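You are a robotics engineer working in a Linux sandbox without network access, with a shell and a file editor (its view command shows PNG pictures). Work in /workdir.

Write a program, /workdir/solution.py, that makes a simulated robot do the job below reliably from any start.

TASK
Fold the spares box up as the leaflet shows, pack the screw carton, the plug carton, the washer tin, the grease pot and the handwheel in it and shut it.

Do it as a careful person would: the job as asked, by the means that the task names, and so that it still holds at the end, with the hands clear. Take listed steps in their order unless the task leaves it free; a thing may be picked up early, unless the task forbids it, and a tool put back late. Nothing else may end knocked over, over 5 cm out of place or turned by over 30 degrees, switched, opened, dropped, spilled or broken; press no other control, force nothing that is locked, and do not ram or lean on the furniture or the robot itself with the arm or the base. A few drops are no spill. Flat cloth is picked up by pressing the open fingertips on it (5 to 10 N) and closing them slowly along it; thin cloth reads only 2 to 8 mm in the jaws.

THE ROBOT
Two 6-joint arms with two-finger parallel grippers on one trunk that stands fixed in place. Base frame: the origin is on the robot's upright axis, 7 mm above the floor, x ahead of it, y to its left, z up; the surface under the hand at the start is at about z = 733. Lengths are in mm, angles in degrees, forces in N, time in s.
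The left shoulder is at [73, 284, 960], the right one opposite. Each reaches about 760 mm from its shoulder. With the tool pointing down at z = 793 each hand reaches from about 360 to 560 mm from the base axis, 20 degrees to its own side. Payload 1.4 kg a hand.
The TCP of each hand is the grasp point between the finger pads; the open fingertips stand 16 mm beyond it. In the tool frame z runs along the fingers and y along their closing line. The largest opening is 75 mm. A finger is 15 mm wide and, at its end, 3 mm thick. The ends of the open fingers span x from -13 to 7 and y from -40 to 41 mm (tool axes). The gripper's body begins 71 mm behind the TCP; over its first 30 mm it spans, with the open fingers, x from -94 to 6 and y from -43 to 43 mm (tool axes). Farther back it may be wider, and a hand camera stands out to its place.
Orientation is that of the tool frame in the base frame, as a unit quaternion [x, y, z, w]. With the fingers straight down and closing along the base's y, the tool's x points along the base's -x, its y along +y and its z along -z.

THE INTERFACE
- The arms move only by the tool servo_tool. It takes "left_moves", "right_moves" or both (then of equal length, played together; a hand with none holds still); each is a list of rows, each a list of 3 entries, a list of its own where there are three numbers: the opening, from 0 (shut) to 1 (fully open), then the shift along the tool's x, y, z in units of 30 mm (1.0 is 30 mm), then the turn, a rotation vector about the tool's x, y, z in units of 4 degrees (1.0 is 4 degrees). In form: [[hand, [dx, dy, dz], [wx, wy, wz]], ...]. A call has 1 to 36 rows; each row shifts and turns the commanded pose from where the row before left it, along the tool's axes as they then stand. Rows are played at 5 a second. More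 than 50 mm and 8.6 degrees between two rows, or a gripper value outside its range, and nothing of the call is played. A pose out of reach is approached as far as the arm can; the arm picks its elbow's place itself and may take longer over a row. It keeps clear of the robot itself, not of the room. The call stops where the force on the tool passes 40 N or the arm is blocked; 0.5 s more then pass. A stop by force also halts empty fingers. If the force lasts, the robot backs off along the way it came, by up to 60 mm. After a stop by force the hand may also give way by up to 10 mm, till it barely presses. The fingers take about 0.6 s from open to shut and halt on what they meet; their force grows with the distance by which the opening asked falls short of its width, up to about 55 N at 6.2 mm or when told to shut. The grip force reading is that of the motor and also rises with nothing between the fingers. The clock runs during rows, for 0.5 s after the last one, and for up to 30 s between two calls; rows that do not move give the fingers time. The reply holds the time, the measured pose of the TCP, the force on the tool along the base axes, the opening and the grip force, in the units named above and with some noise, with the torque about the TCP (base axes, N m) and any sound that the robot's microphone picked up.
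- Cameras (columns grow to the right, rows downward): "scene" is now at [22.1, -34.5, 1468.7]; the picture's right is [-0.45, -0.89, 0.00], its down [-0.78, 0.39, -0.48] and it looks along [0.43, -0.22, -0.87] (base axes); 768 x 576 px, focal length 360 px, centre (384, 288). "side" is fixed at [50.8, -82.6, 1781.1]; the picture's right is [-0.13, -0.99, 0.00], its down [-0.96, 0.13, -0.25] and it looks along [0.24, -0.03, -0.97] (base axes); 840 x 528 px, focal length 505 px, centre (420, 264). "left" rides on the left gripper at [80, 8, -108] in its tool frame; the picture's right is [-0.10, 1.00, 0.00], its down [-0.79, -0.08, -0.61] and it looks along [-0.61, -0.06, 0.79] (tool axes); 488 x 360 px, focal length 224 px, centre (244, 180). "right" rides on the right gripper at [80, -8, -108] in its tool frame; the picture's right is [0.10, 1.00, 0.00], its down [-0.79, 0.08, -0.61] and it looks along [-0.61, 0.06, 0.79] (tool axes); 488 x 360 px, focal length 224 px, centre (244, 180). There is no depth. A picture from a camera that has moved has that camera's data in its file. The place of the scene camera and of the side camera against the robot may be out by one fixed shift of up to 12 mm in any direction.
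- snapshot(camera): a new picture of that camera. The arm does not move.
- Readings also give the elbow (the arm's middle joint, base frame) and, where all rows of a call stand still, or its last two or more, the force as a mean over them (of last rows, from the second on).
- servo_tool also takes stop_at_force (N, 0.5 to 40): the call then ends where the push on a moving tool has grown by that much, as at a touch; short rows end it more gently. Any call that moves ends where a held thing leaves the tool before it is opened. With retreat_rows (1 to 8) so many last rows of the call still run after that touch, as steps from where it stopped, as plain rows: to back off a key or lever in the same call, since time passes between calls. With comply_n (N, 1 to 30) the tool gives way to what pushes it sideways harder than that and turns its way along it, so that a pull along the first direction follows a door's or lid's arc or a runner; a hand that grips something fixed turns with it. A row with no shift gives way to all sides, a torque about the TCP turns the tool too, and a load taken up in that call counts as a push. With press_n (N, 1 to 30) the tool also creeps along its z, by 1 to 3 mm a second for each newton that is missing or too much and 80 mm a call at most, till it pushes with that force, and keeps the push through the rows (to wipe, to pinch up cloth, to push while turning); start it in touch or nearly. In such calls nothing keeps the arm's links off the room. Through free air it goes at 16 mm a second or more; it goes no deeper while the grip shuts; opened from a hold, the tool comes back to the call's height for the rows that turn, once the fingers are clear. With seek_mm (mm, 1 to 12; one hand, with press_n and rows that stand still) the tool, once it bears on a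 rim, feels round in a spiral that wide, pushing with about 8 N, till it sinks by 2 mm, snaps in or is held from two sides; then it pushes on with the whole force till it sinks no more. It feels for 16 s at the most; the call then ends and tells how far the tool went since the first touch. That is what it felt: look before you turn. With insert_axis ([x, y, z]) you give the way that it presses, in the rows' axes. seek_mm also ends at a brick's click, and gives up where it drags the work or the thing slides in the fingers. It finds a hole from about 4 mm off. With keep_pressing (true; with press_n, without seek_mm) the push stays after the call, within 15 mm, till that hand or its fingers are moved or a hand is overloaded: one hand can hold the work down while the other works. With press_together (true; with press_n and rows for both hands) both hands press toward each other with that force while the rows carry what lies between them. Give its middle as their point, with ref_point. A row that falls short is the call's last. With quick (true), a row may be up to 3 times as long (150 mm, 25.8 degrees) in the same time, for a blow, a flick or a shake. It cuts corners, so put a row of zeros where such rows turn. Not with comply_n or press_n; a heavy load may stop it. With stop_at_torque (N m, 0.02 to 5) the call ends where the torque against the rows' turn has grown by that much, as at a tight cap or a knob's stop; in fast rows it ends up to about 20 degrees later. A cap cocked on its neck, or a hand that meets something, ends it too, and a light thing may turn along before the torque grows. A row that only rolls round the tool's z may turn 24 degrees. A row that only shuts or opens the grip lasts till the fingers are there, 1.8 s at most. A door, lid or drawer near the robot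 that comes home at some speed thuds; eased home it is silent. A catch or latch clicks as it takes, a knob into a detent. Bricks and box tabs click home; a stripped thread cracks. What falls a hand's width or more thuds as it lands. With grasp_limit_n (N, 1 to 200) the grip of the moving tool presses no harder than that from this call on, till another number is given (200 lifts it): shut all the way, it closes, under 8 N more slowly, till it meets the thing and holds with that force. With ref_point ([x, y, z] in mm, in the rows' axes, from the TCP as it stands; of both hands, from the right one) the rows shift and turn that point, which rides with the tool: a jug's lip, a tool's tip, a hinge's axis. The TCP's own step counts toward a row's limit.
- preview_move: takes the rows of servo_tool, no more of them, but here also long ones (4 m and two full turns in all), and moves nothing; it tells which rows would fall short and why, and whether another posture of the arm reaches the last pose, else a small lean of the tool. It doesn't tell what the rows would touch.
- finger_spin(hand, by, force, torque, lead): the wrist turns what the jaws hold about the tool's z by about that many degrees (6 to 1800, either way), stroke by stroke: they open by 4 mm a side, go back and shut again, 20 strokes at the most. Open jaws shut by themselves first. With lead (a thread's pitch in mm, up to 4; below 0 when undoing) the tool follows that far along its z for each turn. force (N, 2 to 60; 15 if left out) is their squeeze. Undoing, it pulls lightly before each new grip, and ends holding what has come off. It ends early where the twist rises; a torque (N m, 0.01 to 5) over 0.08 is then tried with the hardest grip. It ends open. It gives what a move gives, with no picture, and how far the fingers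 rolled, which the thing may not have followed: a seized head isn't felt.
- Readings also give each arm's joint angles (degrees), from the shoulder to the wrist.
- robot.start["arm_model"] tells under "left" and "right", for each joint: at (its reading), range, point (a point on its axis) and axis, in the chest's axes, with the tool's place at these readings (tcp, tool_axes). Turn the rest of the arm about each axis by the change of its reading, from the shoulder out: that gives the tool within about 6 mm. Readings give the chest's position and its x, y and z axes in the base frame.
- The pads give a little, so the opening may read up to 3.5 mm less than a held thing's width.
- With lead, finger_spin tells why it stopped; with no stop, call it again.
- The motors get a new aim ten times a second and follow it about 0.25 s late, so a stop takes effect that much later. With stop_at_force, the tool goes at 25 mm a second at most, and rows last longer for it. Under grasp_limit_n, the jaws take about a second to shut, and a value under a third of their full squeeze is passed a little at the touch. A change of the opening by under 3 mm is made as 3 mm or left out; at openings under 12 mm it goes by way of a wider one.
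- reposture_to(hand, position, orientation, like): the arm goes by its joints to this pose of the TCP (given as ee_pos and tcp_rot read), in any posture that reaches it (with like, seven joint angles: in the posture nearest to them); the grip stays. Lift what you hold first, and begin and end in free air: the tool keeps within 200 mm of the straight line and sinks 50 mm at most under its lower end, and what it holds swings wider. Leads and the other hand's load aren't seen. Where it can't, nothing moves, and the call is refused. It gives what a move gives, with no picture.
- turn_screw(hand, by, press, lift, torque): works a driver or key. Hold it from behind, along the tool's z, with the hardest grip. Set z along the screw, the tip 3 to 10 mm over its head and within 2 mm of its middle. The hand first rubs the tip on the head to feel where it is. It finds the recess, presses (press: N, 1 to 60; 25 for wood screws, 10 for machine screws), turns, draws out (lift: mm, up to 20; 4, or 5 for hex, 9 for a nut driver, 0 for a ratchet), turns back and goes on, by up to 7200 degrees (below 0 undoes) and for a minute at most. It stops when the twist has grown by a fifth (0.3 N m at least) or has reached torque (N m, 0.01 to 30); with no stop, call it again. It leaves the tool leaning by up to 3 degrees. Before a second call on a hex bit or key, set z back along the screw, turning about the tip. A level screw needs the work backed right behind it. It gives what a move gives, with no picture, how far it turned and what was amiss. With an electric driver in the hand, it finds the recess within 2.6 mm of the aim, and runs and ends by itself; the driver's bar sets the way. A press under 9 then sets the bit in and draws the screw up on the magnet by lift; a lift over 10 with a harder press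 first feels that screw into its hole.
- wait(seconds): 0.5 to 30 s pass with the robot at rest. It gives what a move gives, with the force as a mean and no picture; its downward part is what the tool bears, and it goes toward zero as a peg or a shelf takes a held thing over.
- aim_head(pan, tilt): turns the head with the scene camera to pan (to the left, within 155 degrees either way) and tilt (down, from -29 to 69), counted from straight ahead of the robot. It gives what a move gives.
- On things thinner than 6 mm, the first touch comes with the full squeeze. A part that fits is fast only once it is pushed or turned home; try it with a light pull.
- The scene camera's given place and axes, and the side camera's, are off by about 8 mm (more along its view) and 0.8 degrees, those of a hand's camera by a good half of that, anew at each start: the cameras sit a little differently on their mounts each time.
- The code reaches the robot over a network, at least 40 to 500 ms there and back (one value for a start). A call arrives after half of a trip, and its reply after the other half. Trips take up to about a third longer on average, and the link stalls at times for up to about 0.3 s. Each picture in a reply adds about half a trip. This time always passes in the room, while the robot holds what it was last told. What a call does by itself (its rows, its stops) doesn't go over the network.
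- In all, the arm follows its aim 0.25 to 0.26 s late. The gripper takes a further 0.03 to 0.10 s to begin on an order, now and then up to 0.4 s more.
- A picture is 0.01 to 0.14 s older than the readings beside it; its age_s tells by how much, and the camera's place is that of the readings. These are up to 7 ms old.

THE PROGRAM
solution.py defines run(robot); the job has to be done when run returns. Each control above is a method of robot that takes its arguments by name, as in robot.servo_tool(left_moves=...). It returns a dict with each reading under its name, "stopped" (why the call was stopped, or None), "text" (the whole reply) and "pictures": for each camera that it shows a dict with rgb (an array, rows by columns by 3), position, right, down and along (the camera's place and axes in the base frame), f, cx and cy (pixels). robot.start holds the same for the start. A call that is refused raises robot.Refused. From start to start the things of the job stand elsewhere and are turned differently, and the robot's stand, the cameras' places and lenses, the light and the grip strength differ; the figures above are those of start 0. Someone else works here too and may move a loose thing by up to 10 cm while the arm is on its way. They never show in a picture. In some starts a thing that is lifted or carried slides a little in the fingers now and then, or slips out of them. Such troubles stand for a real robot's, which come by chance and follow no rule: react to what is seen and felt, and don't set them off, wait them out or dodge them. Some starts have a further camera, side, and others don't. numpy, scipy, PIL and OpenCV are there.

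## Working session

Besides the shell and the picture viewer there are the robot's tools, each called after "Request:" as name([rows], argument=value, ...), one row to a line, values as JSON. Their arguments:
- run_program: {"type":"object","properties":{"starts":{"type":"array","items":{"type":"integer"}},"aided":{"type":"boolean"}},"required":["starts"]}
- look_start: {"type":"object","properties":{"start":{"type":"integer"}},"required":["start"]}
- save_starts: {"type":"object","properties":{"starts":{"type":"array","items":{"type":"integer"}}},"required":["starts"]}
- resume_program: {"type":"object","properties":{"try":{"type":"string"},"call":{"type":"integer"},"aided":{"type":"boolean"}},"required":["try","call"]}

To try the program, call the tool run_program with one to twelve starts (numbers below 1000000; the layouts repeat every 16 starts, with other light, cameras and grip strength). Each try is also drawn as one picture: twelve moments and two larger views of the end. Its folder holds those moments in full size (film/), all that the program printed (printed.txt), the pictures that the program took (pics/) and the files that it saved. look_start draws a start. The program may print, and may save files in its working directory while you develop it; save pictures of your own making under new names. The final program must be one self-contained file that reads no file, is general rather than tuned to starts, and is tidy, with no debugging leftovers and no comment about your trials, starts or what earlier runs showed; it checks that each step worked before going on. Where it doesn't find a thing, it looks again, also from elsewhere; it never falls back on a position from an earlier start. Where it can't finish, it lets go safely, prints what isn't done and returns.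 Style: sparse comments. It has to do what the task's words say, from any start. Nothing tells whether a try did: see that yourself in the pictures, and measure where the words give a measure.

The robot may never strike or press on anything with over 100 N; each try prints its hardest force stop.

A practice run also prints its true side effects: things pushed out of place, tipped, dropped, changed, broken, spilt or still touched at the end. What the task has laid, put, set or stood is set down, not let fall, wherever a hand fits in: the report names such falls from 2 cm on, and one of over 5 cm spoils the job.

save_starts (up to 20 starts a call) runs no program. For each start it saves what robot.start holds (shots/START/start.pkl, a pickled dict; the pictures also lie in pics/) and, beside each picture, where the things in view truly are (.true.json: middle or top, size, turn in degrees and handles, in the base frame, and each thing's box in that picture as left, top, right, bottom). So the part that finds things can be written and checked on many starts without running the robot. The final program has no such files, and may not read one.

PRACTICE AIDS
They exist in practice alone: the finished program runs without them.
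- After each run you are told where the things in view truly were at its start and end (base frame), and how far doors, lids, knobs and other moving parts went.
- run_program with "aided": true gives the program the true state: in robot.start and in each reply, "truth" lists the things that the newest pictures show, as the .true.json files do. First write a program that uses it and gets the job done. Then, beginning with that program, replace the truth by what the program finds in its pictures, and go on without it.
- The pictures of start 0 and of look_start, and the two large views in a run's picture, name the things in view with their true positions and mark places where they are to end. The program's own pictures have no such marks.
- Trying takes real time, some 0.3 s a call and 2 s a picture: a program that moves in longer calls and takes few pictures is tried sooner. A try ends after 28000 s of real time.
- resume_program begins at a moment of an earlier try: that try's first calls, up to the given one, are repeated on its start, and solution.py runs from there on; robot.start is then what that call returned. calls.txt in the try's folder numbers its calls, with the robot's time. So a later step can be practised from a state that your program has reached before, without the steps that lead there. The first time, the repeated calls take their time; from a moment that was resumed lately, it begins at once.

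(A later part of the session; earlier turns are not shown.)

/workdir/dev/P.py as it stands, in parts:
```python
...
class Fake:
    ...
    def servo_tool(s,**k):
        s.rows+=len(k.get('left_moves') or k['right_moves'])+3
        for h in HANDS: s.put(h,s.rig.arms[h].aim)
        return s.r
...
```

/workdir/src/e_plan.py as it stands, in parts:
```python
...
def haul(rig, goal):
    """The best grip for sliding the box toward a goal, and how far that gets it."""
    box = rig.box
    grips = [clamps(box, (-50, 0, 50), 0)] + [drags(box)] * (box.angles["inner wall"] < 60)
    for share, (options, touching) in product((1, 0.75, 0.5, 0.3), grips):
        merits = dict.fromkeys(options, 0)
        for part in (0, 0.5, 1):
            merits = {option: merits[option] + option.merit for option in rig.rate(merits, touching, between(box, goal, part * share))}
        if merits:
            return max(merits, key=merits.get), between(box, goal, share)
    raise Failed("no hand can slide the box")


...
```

```bash
cd /workdir; for d in runs/091*; do echo; echo $d; cat $d/log.txt; done; sed -i 's/\[drags(box)\] \* (box.angles\["inner wall"\] < 60)/[drags(box)] * (not rig.packed)/' src/e_plan.py
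```

```text
runs/091_start0
#0 
73s <rs@50> plan-43 r (0, 1, 30) 0,60 slip 0 [68.5  3.5 -7.7] FAILED the finger slipped off the card g 0/-0/-0 => [-1.  2.] 0 rs0/-0 
134s <rs@80> plan-36 r (0, 1, 30) 0,60 slip 14 [110.9   2.9 -37.9] FAILED the finger slipped off the card g 0/-1/-0 => [-1.  1.] 0 rs0/-0 
189s <rs@110> plan-33 r (0, 1, 30) -55,60 slip 5 [117.4   6.5 -27.2] FAILED the finger slipped off the card g 0/-0/-0 => [-1.  1.] 0 rs0/-0 
241s <rs@139> plan-33 r (0, 1, 30) -55,60 slip 7 [ 62.8   2.7 -13.1] FAILED the finger slipped off the card g 0/0/-0 => [-1.  2.] 0 rs0/-0 <err@168> ERR Failed('the right side could not be folded: the finger slipped off the card') ['job:1981', 'fold:1635'] 
runs/091_start12
#0 
75s <rs@49> plan-29 l (0, -1, -20) -55,0 peak27,2N g 7/5/5 slip 39 [ 32.6  -1.6 -22. ] FAILED the finger slipped off the card g 54/54/54 => [14. -5.] 0 rs54/54 
176s <rs@98> plan-34 l (0, -1, -20) -55,0 peak146,8N g 84/84/84 peak148,8N g 86/86/87 g 86/84/86 => [14. -5.] 0 rs86/86 rfe-12/0 rbe-12/0 #1 
288s <ls@162> plan-22 r (50, 1, -20) 55,-60 peak24,2N g 5/-2/-2 slip 31 [ 19.6  -2.1 -26.1] FAILED the finger slipped off the card g 60/60/61 => [14. -5.] 0 ls60/61 rbe-12/-0 
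372s <ls@209> plan-27 r (50, 1, 0) 55,-60 peak146,8N g 86/87/87 g 86/85/87 => [14. -5.] 0 ls86/87 lfe-14/-0 lbe-14/1 rbe-12/-0 #2 
451s <lfe@256> plan-17 r (-5, 1, 0) 55,116 peak159,1N g 82/78/78 => [14. -5.] 0 lfe82/78 lbe-14/-0 rbe-12/-0 
519s <lfe@296> plan-12 r (-15, 1, 0) 55,116 peak158,1N g 88/82/82 => [14. -5.] 0 lfe88/82 lbe-14/0 rbe-12/-8 #3 
584s <rfe@336> plan-34 l (-5, -1, -30) -55,-165 slip 47 [16.8 -1.2  6.6] FAILED the finger slipped off the card g 11/9/10 => [13. -5.] 0 lfe88/82 rfe11/10 rbe-12/-8 
646s <rfe@377> plan-32 l (-15, -1, -30) -55,-165 slip 149 [14.2 -4.7 -1.1] FAILED the finger slipped off the card g 86/87/87 => [14. -5.] 0 lfe88/82 rfe86/87 rbe-12/-8 #4 
724s <lbe@421> place -150->-43 420,20,58 <err@423> ERR TypeError("can't multiply sequence by non-int of type 'numpy.bool'") ['job:1981', 'fold:1626', 'turn_in:1517', '__enter__:141', 'working:1263', 'arrange:1381', 'slide:1290', 'haul:1278'] 
runs/091_start5
#0 
68s <rs@50> plan-18 l (0, -1, -20) -55,-0 peak24,1N g 6/2/3 peak59,-3N g 38/35/36 peak147,8N g 84/84/84 peak154,8N g 90/89/90 g 90/89/90 => [-5.  8.] 0 rs90/90 rfe-31/-0 rbe-31/0 #1 
229s <ls@144> plan-25 r (50, -1, 20) 55,-60 FAILED the arms were stopped: ['row 1 (row 1: the arm would meet the other arm; short by 5.0 mm and 1.0 degrees)'] DRIFT right [  3.1  21.1  10.1 -36.2 -27.2  -6.5] DRIFT left [ -5.2   4.1  15.  -17.9 -13.2  -5.7] g 6/5/5 => [-5.  7.] 1 ls6/5 rfe-31/-0 rbe-31/0 
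303s <ls@178> plan-23 r (50, -1, 20) 55,-60 slip 31 [ 10.3  -1.7 -27.3] FAILED the finger slipped off the card g 46/46/46 => [-5.  7.] 0 ls46/46 rfe-31/-0 rbe-31/-0 
362s <ls@213> plan-30 r (50, -1, 20) 55,-60 peak147,8N g 82/81/81 peak153,8N g 86/92/93 g 86/88/88 => [-3.  6.] 1 ls86/88 lfe-12/-0 lbe-12/0 rfe-31/1 rbe-31/-0 #2 
468s <lfe@281> plan-29 r (-15, 1, 10) 55,116 peak161,0N g -1/0/-0 => [-4.  6.] 1 lfe-1/-0 lbe-12/-0 rfe-31/1 rbe-31/-0 
534s <lfe@321> plan-30 r (-15, 1, 10) 55,116 peak158,1N g 78/79/79 => [-5.  6.] 1 lfe78/79 lbe-12/-1 rfe-31/1 rbe-31/-0 
599s <lfe@361> plan-25 r (-15, 1, 10) 55,116 peak157,1N g 82/83/83 => [-4.  6.] 1 lfe82/83 lbe-12/-1 rfe-31/1 rbe-31/0 #3 
666s <rfe@401> plan-35 l (-5, -1, -20) -55,-165 peak160,-0N g -23/-24/-24 => [-4.  6.] 1 lbe-12/-1 rfe-23/-24 rbe-31/0 
739s <rfe@442> plan-33 l (-5, -1, -20) -55,-165 peak161,0N g 80/82/82 => [-6.  6.] 1 lbe-12/-1 rfe80/82 rbe-31/0 #4 
808s <lbe@482> place -150->-57 400,120,86 <err@484> ERR TypeError("can't multiply sequence by non-int of type 'numpy.bool'") ['job:1981', 'fold:1626', 'turn_in:1517', '__enter__:141', 'working:1263', 'arrange:1381', 'slide:1290', 'haul:1278'] 
```

```bash
cd /workdir; sed -n 150,166p runs/091_start5/calls.txt | cut -c1-260; cat runs/062*/printed.txt | cut -c1-700; ls runs/091_start0/pics | tr '\n' ' ' | cut -c1-50; cat dev/mont.py; sed -n 50,66p runs/091_start0/calls.txt | cut -c1-100
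```

```text
150 223.6 s servo_tool
151 230.6 s servo_tool
152 231.6 s wait
153 231.7 s snapshot
154 232.8 s wait
155 232.9 s snapshot
156 237.7 s servo_tool
157 238.7 s servo_tool
158 239.6 s servo_tool
159 240.6 s servo_tool
160 241.6 s servo_tool
161 242.5 s servo_tool
162 243.3 s servo_tool
163 250.8 s servo_tool
164 251.8 s reposture_to
165 253.5 s servo_tool
166 255.5 s servo_tool

 left side right (20, 1, 0) -38 [50.  0.  3.]: peak 161 more 7.8 n15 161 r34 y21 a162 F-2,-1,23 H27 | rest 94 || SHOW  ([356.0, 26.0], 53.0, 0) [369.3  20.3 739.8] 53.3 ls=94/94 lfe=-42/-42 lbe=-42/-42 rs=83/83 rfe=-7/-7 rbe=-7/-7

 right side left (20, -1, -30) -41 [-50.  -0.   3.]: peak 157 more 7.8 n15 161 r31 y27 a160 F-5,-5,27 H21 | rest 95 || SHOW  ([355.0, 27.0], 53.0, 0) [368.6  21.4 739.5] 53.4 ls=94/94 lfe=-42/-42 lbe=-42/-42 rs=95/95 rfe=-43/-43 rbe=-43/-42
<sides@69>

 left front ear right (1, 0, 0) 0 -11: peak 153 more 1.4 n13 149 r24 y-6 a157 F1,0,2 H22 | SHOW  ([355.0, 27.0], 53.0, 0) [368.9  21.2 739.6] 53.4 ls=92/92 lfe=81/81 lbe=-42/-43 rs=95/95 rfe=-43/-44 rbe=-43/-43

ERR Failed('the two hands cannot get there together') ['main:1380', 'turn_in:1149', 'plan_ear:1145', 'pair:474']
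000_left.json 000_left.png 000_right.json 000_righ
import sys, numpy as np
from PIL import Image, ImageDraw
# usage: mont.py out cols scale [rot] files...
out=sys.argv[1]; cols=int(sys.argv[2]); sc=float(sys.argv[3]); fs=sys.argv[4:]
rot=False; crop=None
if fs[0]=='rot': rot=True; fs=fs[1:]
if fs[0].startswith('crop'): crop=tuple(map(int,fs[0][4:].split(','))); fs=fs[1:]
ims=[]
for f in fs:
    im=Image.open(f).convert('RGB')
    if crop: im=im.crop(crop)
    if rot: im=im.rotate(180)
    im=im.resize((int(im.width*sc),int(im.height*sc)),Image.LANCZOS)
    ImageDraw.Draw(im).text((3,3),f.split('/')[-1],fill=(255,255,0))
    ims.append(im)
w=max(i.width for i in ims);h=max(i.height for i in ims)
M=Image.new('RGB',(w*cols,h*((len(ims)+cols-1)//cols)))
for k,i in enumerate(ims): M.paste(i,(w*(k%cols),h*(k//cols)))
M.save(out)
50 105.8 s snapshot
51 111.0 s servo_tool
52 112.2 s wait
53 112.3 s snapshot
54 113.7 s wait
55 113.8 s snapshot
56 118.2 s servo_tool
57 121.8 s servo_tool
58 123.0 s wait
59 123.2 s snapshot
60 124.5 s wait
61 124.7 s snapshot
62 129.6 s servo_tool
63 130.7 s servo_tool
64 131.8 s servo_tool
65 135.5 s servo_tool
66 137.5 s servo_tool
```

View /workdir/runs/091_start0/film.png

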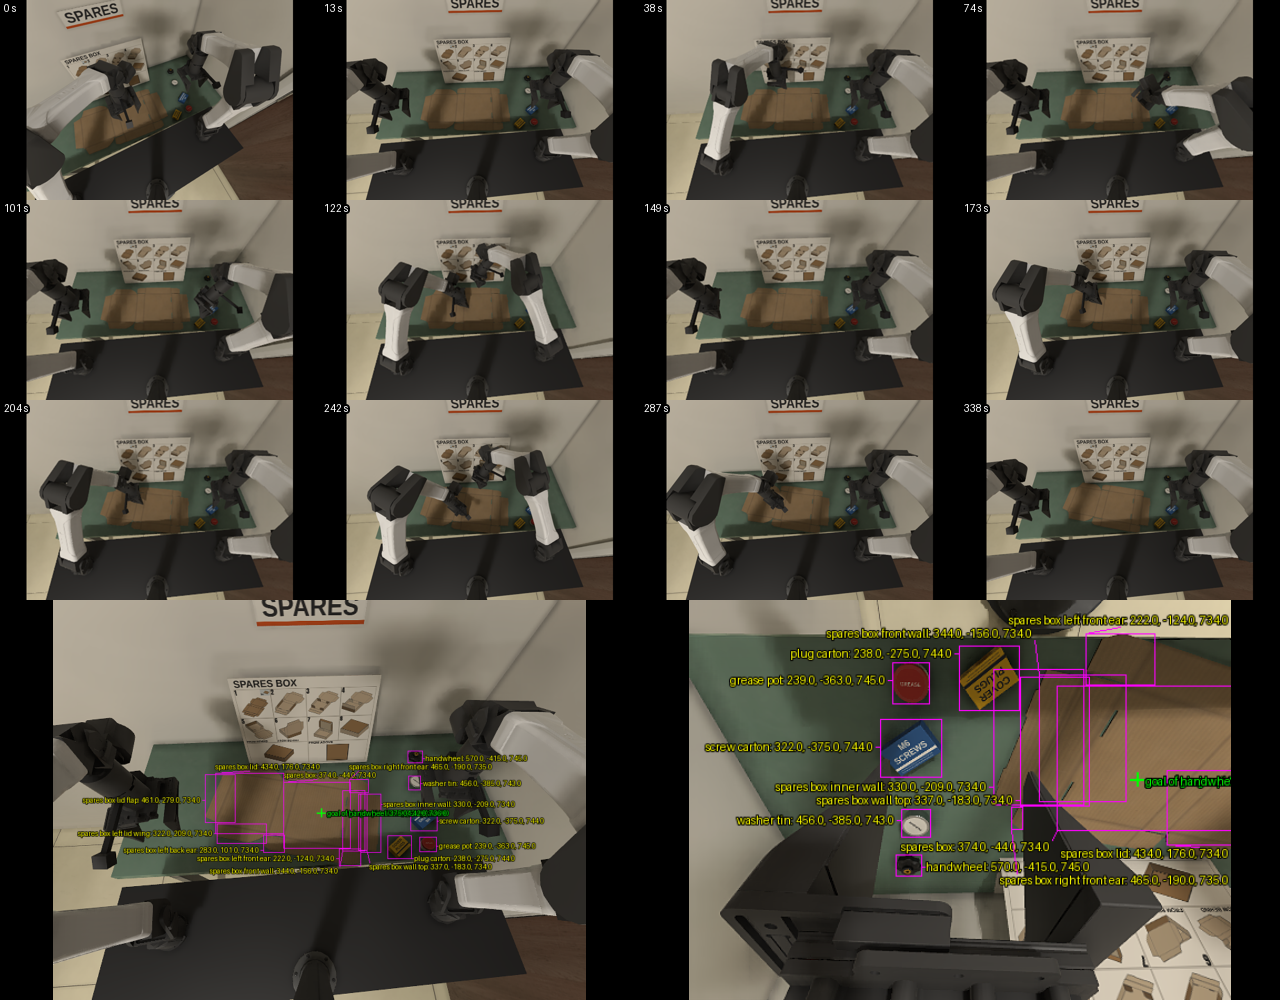

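```bash
cd /workdir; cat > solution.py <<'E'
import numpy as np
def run(robot):
    def go(h,n,d):
        r=robot.servo_tool(**{h+'_moves':[[1,d,[0,0,0]]]*n+[[1,[0,0,0],[0,0,0]]]}); print(n,d,r[h+'_ee_pos'],r['stopped'],[(k,str(r[k])[-330:]) for k in r if 'reach' in k])
    go('left',9,[0,-1,0]); go('left',2,[0,-1,0]); go('left',11,[0,1,0])
    r=robot.servo_tool(left_moves=[[1,[0,-1,0],[0,0,0]]]*15+[[1,[0,1,0],[0,0,0]]]*15); print(r['left_ee_pos'])
    raise SystemExit
E
```

```text
(no output)
```

Request:
resume_program(try="091_start0", call=1)

```text
start 0: the program ran to its end; ended at 10 s after 4 calls; force stops 0; side effects: none; picture: runs/092_start0/film.png
truly, at the start (base frame, mm): spares box middle [368.0, -37.0, 734.0], turned -4.0 degrees; screw carton middle [322.0, -375.0, 744.0], turned 122.0 degrees; spares box inside top [368.0, -36.0, 736.0], turned -4.0 degrees; plug carton middle [238.0, -275.0, 744.0], turned -54.0 degrees; washer tin middle [456.0, -385.0, 743.0], turned 40.0 degrees; grease pot middle [239.0, -363.0, 745.0], turned 86.0 degrees; handwheel middle [570.0, -415.0, 745.0], turned -75.0 degrees; spares box left side middle [242.0, -28.0, 734.0], turned to 0.0 degrees (shut 90.0, open 0.0); spares box left back ear middle [251.0, 88.0, 734.0], turned to 0.0 degrees (shut 90.0, open 0.0); spares box left front ear middle [233.0, -145.0, 734.0], turned to -0.0 degrees (shut 90.0, open 0.0); spares box back wall middle [377.0, 79.0, 734.0], turned to -0.0 degrees (shut 90.0, open 0.0); spares box front wall middle [359.0, -153.0, 734.0], turned to -0.0 degrees (shut 90.0, open 0.0); spares box inner wall middle [355.0, -208.0, 734.0], turned to 0.0 degrees (shut 90.0, open 0.0); spares box wall top middle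 [357.0, -181.0, 734.0], turned to -0.0 degrees (shut 90.0, open 0.0); spares box left lid wing middle [269.0, 201.0, 734.0], turned to 0.0 degrees (shut 90.0, open 0.0); spares box right side middle [494.0, -47.0, 734.0], turned to 0.0 degrees (shut 90.0, open 0.0)
truly, at the end (base frame, mm): spares box middle [368.0, -37.0, 734.0], turned -4.0 degrees; screw carton middle [322.0, -375.0, 744.0], turned 122.0 degrees; spares box inside top [368.0, -36.0, 736.0], turned -4.0 degrees; plug carton middle [238.0, -275.0, 744.0], turned -54.0 degrees; washer tin middle [456.0, -385.0, 743.0], turned 40.0 degrees; grease pot middle [239.0, -363.0, 745.0], turned 86.0 degrees; handwheel middle [570.0, -415.0, 745.0], turned -75.0 degrees; spares box left front ear middle [233.0, -145.0, 734.0], turned to -0.0 degrees (shut 90.0, open 0.0); spares box left side middle [242.0, -28.0, 734.0], turned to 0.0 degrees (shut 90.0, open 0.0); spares box front wall middle [359.0, -153.0, 734.0], turned to -0.0 degrees (shut 90.0, open 0.0); spares box wall top middle [357.0, -181.0, 734.0], turned to -0.0 degrees (shut 90.0, open 0.0); spares box inner wall middle [355.0, -208.0, 734.0], turned to 0.0 degrees (shut 90.0, open 0.0); spares box left back ear middle [251.0, 88.0, 734.0], turned to 0.0 degrees (shut 90.0, open 0.0); spares box back wall middle [377.0, 79.0, 734.0], turned to -0.0 degrees (shut 90.0, open 0.0); spares box right front ear middle [484.0, -164.0, 734.0], turned to -0.0 degrees (shut 90.0, open 0.0); spares box right side middle [494.0, -47.0, 734.0], turned to 0.0 degrees (shut 90.0, open 0.0)
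truly, parts that move: spares box left side turns from 90 (shut) to 0 (open) degrees: 0 at the start, 0 to 0 on the way, 0 at the end; spares box left back ear turns from 90 (shut) to 0 (open) degrees: 0 at the start, 0 to 0 on the way, 0 at the end; spares box left front ear turns from 90 (shut) to 0 (open) degrees: -0 at the start, -0 to -0 on the way, -0 at the end; spares box back wall turns from 90 (shut) to 0 (open) degrees: -0 at the start, -0 to -0 on the way, -0 at the end; spares box front wall turns from 90 (shut) to 0 (open) degrees: -0 at the start, -0 to -0 on the way, -0 at the end; spares box inner wall turns from 90 (shut) to 0 (open) degrees: 0 at the start, 0 to 0 on the way, 0 at the end; spares box wall top turns from 90 (shut) to 0 (open) degrees: -0 at the start, -0 to -0 on the way, -0 at the end; spares box left lid wing turns from 90 (shut) to 0 (open) degrees: 0 at the start, 0 to 0 on the way, 0 at the end
9 [0, -1, 0] [271.2, -94.0, 947.9] None [('left hand out of reach, approached as far as the arm can', 'row 3 (row 3: joint 4 at its end (1 is at the shoulder); short by 12.0 mm and 0.0 degrees)')]
2 [0, -1, 0] [271.2, -97.6, 946.5] None [('left hand out of reach, approached as far as the arm can', 'row 1 (row 1: joint 4 at its end (1 is at the shoulder); short by 28.0 mm and 0.0 degrees)')]
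11 [0, 1, 0] [273.3, 233.8, 939.1] None []
[271.2, -99.9, 947.1]
```

```bash
cd /workdir; ls src dev; wc -l src/*.py; cat src/mk.sh; cat src/a_kin.py src/b_box.py
```

```text
dev:
P.py
S.py
c12.txt
cal_fit.pkl
d1.py
d2.py
dall.sh
draw.py
dry.py
e1.py
e_lift.py
g1.py
g2.py
g3.py
guard.pkl
guard2.pkl
gz.py
kin.py
lib0.py
mont.py
ov.py
rep.py
rig0.py
show.sh
t1.py
t10.py
t2.py
t3.py
t4.py
t5.py
t6.py
t7.py
t8.py
t8b.py
t9.py
u1.pkl
u1.py
u2.py
u3.py
u4.py
ut.py
v1.py
v2.py
v3.py
v4.py
vis0.py
w1.py

src:
a_kin.py
b_box.py
c_rig.py
d_see.py
e_plan.py
f_fold.py
g_pack.py
h_lid.py
i_run.py
mk.sh
old
x_practice.py
  161 src/a_kin.py
  101 src/b_box.py
  351 src/c_rig.py
  547 src/d_see.py
  223 src/e_plan.py
  252 src/f_fold.py
  140 src/g_pack.py
   86 src/h_lid.py
   16 src/i_run.py
  115 src/x_practice.py
 1992 total
# usage: mk.sh 'body of main' [RUN/CALL.pkl [call]]
cd /workdir/src; cat a_kin.py b_box.py c_rig.py d_see.py e_plan.py f_fold.py g_pack.py h_lid.py i_run.py x_practice.py > ../solution.py
if [ -f "$1" ]; then cat $1 >> ../solution.py; else printf '\n\ndef main(rig):\n    global LOUD, WATCH; %s\n' "$1" >> ../solution.py; fi
python3 -c "
import sys,zlib,base64,glob
if len(sys.argv)>1:
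    r,n=sys.argv[1].split('/'); f=glob.glob(f'/workdir/runs/{r}_*/{n}.pkl')[0]
    print('STATE =',repr(base64.b85encode(zlib.compress(open(f,'rb').read())))); print('FIRST_CALL =',sys.argv[2] if len(sys.argv)>2 else n)
else: print('STATE = None')" $2 $3 >> ../solution.py
python3 -m py_compile ../solution.py; rm -rf ../__pycache__
"""Folds the spares box, packs the five spares in it and shuts it. Lengths in mm, angles in degrees."""
from contextlib import contextmanager, suppress
from copy import deepcopy
from functools import cache, partial
from itertools import product

import cv2
import numpy as np
from scipy.ndimage import map_coordinates
from scipy.optimize import least_squares
from scipy.sparse.csgraph import dijkstra
from scipy.spatial.transform import Rotation as Rot


class Failed(Exception):
    """A step could not be done."""


# ---------------------------------------------------------------- kinematics

HANDS = ("left", "right")
SIDE = {"left": 1.0, "right": -1.0}
OTHER = {"left": "right", "right": "left"}
X, Y, Z = np.eye(3)
DOWN = np.diag([-1.0, 1.0, -1.0])
TIP = 16.0 * Z
OPEN = 75.0
Q_LOW = np.array([-148.0, -88, 30, -88, 2, -118])
Q_HIGH = np.array([173.0, 118, 175, 88, 178, 118])


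def unit(v):
    return v / np.maximum(np.linalg.norm(v, axis=-1, keepdims=True), 1e-9)


def rot(axis, deg):
    x, y, z = axis
    K, angle = np.array([[0, -z, y], [z, 0, -x], [-y, x, 0]]), np.radians(deg)[..., None, None]
    return np.eye(3) + np.sin(angle) * K + (1 - np.cos(angle)) * (K @ K)


def turned(vector):
    return Rot.from_rotvec(vector, degrees=True).as_matrix()


def heading(deg):
    return np.array([np.cos(np.radians(deg)), np.sin(np.radians(deg)), 0.0])


def bearing(v):
    return np.degrees(np.arctan2(v[1], v[0]))


def wrap(deg, period=360.0):
    return (deg + period / 2) % period - period / 2


def leaning(yaw, toward=0.0, lean=0.0):
    """The tool down and turned by yaw, its fingers then swung toward a bearing."""
    return rot(heading(toward - 90), lean) @ rot(Z, yaw) @ DOWN


def ik(hand, p, R):
    """Joint angles for poses of the TCP; the elbow's is out of range where the arm is too short."""
    s = SIDE[hand]
    w = p - 166.2 * R[..., 2] - 44.0 * R[..., 0] - (60.0, 300.0 * s, 960.0)
    pan = np.arctan2(w[..., 1], w[..., 0])
    L = rot(Z, -np.degrees(pan)) @ R
    swing = np.arcsin(np.clip(L[..., 1, 2], -1, 1))
    dip = np.pi / 2 - np.arctan2(L[..., 0, 2], -L[..., 2, 2])
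    roll = np.arctan2(L[..., 1, 0], L[..., 1, 1])
    r = np.hypot(w[..., 0], w[..., 1]) - 20.0 - 74.0 * np.cos(dip)
    h = w[..., 2] + 74.0 * np.sin(dip)
    upper, fore, kink = 264.0, np.hypot(245.0, 60.0), np.arctan2(60.0, 245.0)
    stretch = (r * r + h * h - upper ** 2 - fore ** 2) / (2 * upper * fore)
    bend = np.arccos(np.clip(stretch, -1, 1))
    q2 = np.arctan2(r, h) - np.arctan2(fore * np.sin(bend), upper + fore * np.cos(bend))
    q3 = bend + kink - np.maximum(stretch - 1, 0)
    return np.degrees(np.stack([-s * pan, q2, q3, dip - q2 - q3 + np.pi / 2, np.pi / 2 + s * swing, -s * roll], -1))


def frames(hand, q):
    """Points on the six joint axes, the axes, and the pose of the TCP."""
    s = SIDE[hand]
    R = rot(Z, -s * q[..., 0])
    points = [0 * R[..., 0] + (60.0, 300.0 * s, 960.0)]
    axes = [-s * R[..., 2]] + [R[..., 1]] * 3
    for link, turn in (((20.0, 0, 0), q[..., 1]), ((0, 0, 264.0), q[..., 2] - 90), ((245.0, 0, 60.0), q[..., 3])):
        points.append(points[-1] + R @ link)
        R = R @ rot(Y, turn)
    points += [points[-1] + 74.0 * R[..., 0]] * 2
    axes.append(s * R[..., 2])
    R = R @ rot(Z, s * (q[..., 4] - 90))
    axes.append(-s * R[..., 0])
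    R = R @ rot(X, -s * q[..., 5]) @ np.array([[0, 0, 1.0], [0, 1, 0], [-1, 0, 0]])
    return np.stack(points, -2), np.stack(axes, -2), points[-1] + R @ (44.0, 0, 166.2), R


def sag(hand, q):
    """How far the links' weight bends the arm beyond its readings."""
    points, axes, p, R = frames(hand, q)
    centres = np.concatenate([(points[..., 1:4, :] + points[..., 2:5, :]) / 2, (p + R @ (-44, 0, -120))[..., None, :]], -2)
    levers = np.cross(centres[..., None, :, :] - points[..., None, :], axes[..., None, :])[..., 2]
    borne = np.arange(6)[:, None] < (2, 3, 4, 6)
    return (levers * borne) @ (1.4, 1.0, 0.45, 1.0) * np.array([0, 1, 1, 8, 8, 8]) / 1000


# Balls (x, y, z, radius) in the tool frame that cover a finger, and the gripper with its camera.
FINGER_BALLS = np.array([(1, 1.5, 11, 5), (0, 3, 0, 6), (-11, 3, 0, 6), (-2, 5, -16, 8), (-20, 5, -16, 8),
                         (-4, 8, -34, 10), (-30, 8, -34, 10), (-2, 14, -54, 12), (-34, 14, -62, 13),
                         (-59, 9, -51, 14), (-85, 15, -62, 12)], float)
BODY_BALLS = np.array([(x, y, -83, 14 if y else 19) for x in (-10, -44, -79) for y in (-30, 0, 30)]
                      + [(-44, 0, -115, 32), (-43, 0, -160, 34), (10, 8, -116, 12), (46, 8, -118, 16), (85, 8, -121, 18)], float)
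PADS = 14


def arm_balls(hand, q, width, shift=0 * Z):
    """Centres and radii of the balls that cover an arm in each posture; the first PADS are the fingers' ends."""
    points, axes, p, R = frames(hand, q)
    fingers = np.repeat(FINGER_BALLS, 2, 0)
    sign = np.resize([1.0, -1.0], len(fingers))
    fingers[:, 1] *= sign
    tool = np.vstack([fingers, BODY_BALLS * (1, SIDE[hand], 1, 1)])
    spread = np.r_[sign, np.zeros(len(BODY_BALLS))] * np.reshape(width, (-1, 1)) / 2
    centres = [p[:, None] + (tool[:, :3] + shift + spread[..., None] * Y) @ R.transpose(0, 2, 1)]
    links = [(points[:, 4] + SIDE[hand] * axes[:, 4] * d, 37) for d in (22, 70)]
    links += [(points[:, 3], 46), ((points[:, 3] + points[:, 4]) / 2 + SIDE[hand] * axes[:, 4] * 55, 30)]
    links += [(points[:, 3] + (points[:, 2] - points[:, 3]) * t, 34 + 12 * t) for t in np.linspace(0.15, 1, 7)]
    links += [(points[:, 2] + (points[:, 1] - points[:, 2]) * t, 42) for t in (0.15, 0.3, 0.45, 0.6)]
    centres += [c[:, None] for c, _ in links]
    return np.concatenate(centres, 1), np.r_[tool[:, 3], [r for _, r in links]]


def block(origin, axes, low, high):
    low, high = np.minimum(low, high), np.maximum(low, high)
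    return origin + axes @ (low + high) / 2, axes, (high - low) / 2


def block_gaps(centres, radii, blocks):
    """Each ball's gap to the nearest block, as far as it is under 80."""
    radii = np.broadcast_to(radii, centres.shape[:-1])
    gaps, heights = np.full(radii.shape, 80.0), centres[..., 2] - radii
    for middle, axes, half in blocks:
        near = heights - gaps < middle[2] + np.abs(axes[2]) @ half
        d = np.abs((centres[near] - middle) @ axes) - half
        out = np.maximum(d, 0)
        deep = np.maximum(np.maximum(d[:, 0], d[:, 1]), d[:, 2])
        gaps[near] = np.minimum(gaps[near], np.sqrt(np.einsum("ni,ni->n", out, out)) + np.minimum(deep, 0) - radii[near])
    return gaps


def ball_gaps(a, b, radii):
    """The gap between two arms for each pair of their postures."""
    u, v = a.reshape(-1, 3), b.reshape(-1, 3)
    d = np.sqrt(np.maximum((u * u).sum(1)[:, None] + (v * v).sum(1) - 2 * u @ v.T, 0))
    return ((d.reshape(len(a), len(radii), len(b), len(radii)) - radii).min(3) - radii[:, None]).min(1)


TRUNK = [block(0 * Z, np.eye(3), low, high) for low, high in (
    ((-65, -410, 792), (164, 410, 856)), ((-70, -45, 0), (45, 45, 1500)),
    ((-20, 225, 850), (125, 375, 1050)), ((-20, -225, 850), (125, -375, 1050)))]

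# ---------------------------------------------------------------- the box

CARD = 3.0


def blank_panels():
    """For each panel: its parent, a point of its crease, the way out from the parent and its outline when flat."""
    def band(x0, y0, x1, y1):
        return [(-x0, y0), (x0, y0), (x1, y1), (-x1, y1)]

    panels = {
        "base": (None, (0, 0), 0, band(101.5, -91.5, 101.5, 91.5)),
        "front wall": ("base", (0, -91.5), -90, band(101.5, -91.5, 101.5, -140.8)),
        "wall top": ("front wall", (0, -140.8), -90, band(97, -140.8, 97, -147.4)),
        "inner wall": ("wall top", (0, -147.4), -90, band(97, -147.4, 97, -192)),
        "back wall": ("base", (0, 91.5), 90, band(101.5, 91.5, 101.5, 140.5)),
        "lid": ("back wall", (0, 140.5), 90, band(96.5, 140.5, 96.5, 314.5)),
        "lid flap": ("lid", (0, 314.5), 90, band(92, 314.5, 80, 356.5)),
    }
    for name, s in (("left", -1), ("right", 1)):
        def mirrored(points, t=1):
            return [(s * x, t * y) for x, y in points]

        panels[name + " side"] = ("base", (101.5 * s, 0), 90 - 90 * s, mirrored([(101.5, -88), (150.5, -88), (150.5, 88), (101.5, 88)]))
        panels[name + " lid wing"] = ("lid", (96.5 * s, 228), 90 - 90 * s, mirrored(
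            [(96.5, 146), (111, 155), (123, 167), (132, 180.5), (138, 194), (138, 295.5), (96.5, 309.5)]))
        for end, t in (("front", -1), ("back", 1)):
            panels[f"{name} {end} ear"] = (name + " side", (126.5 * s, 88 * t), 90 * t, mirrored(
                [(104, 88), (148.6, 88), (148.6, 127), (139, 146), (104, 146)], t))
    return {name: (parent, np.array([*at, CARD / 2]), way, np.c_[outline, np.full(len(outline), CARD / 2)])
            for name, (parent, at, way, outline) in panels.items()}


PANELS = blank_panels()
SIDES = ("right side", "left side")
WINGS = ("right lid wing", "left lid wing")


def borne_by(names):
    """These panels and all that hang on them."""
    names = set(names)
    for name, (parent, *_) in PANELS.items():
        if parent in names:
            names.add(name)
    return names


class Box:
    """The place of the box and the angles of its creases. Its x points to the right side, its y to the back."""

    def __init__(self, centre, yaw, angles=None):
        self.centre, self.yaw, self.axes = np.array(centre, float), yaw, rot(Z, yaw)
        self.angles, self.poses = dict(angles or dict.fromkeys(PANELS, 0.0)), {"base": (self.centre, self.axes)}

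    def moved(self, centre, yaw):
        return Box(centre, yaw, self.angles)

    def folded(self, angles):
        return Box(self.centre, self.yaw, {**self.angles, **angles})

    def at(self, x, y, z):
        return self.centre + self.axes @ (x, y, z)

    def distance(self, other):
        return np.linalg.norm(np.r_[(other.centre - self.centre)[:2], 2.5 * (other.yaw - self.yaw)])

    def holds(self, p):
        return np.abs((p - self.centre) @ self.axes[:, :2]).max() < 95

    def pose(self, name):
        """Shift and turn that take a panel from the flat drawing to where it is."""
        if name not in self.poses:
            parent, pivot, way, _ = PANELS[name]
            o, M = self.pose(parent)
            turn = rot(heading(way - 90), self.angles[name])
            self.poses[name] = o + M @ (pivot - turn @ pivot), M @ turn
        return self.poses[name]

    def crease(self, name):
        """A crease's middle and axes: x out of the parent panel, y along the crease, z to the inside of the box."""
        parent, pivot, way, _ = PANELS[name]
        o, M = self.pose(parent)
        return o + M @ pivot, M @ rot(Z, way)

    def outline(self, name):
        o, M = self.pose(name)
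        return o + PANELS[name][3] @ M.T

    def blocks(self, without=()):
        return [block(*self.pose(name), flat.min(0) - Z * CARD / 2, flat.max(0) + Z * CARD / 2)
                for name, (_, _, _, flat) in PANELS.items() if name not in without]


    def hides(self, eye, points):
        hidden = np.zeros(len(points), bool)
        for middle, axes, half in self.blocks():
            a, b = (eye - middle) @ axes, (points - middle) @ axes
            crossing = a + (b - a) * a[2] / (a[2] - b[:, 2:] + 1e-9)
            hidden |= (a[2] * b[:, 2] < 0) & (np.abs(b[:, 2]) > 0.5) & (np.abs(crossing) < half).all(1)
        return hidden
```

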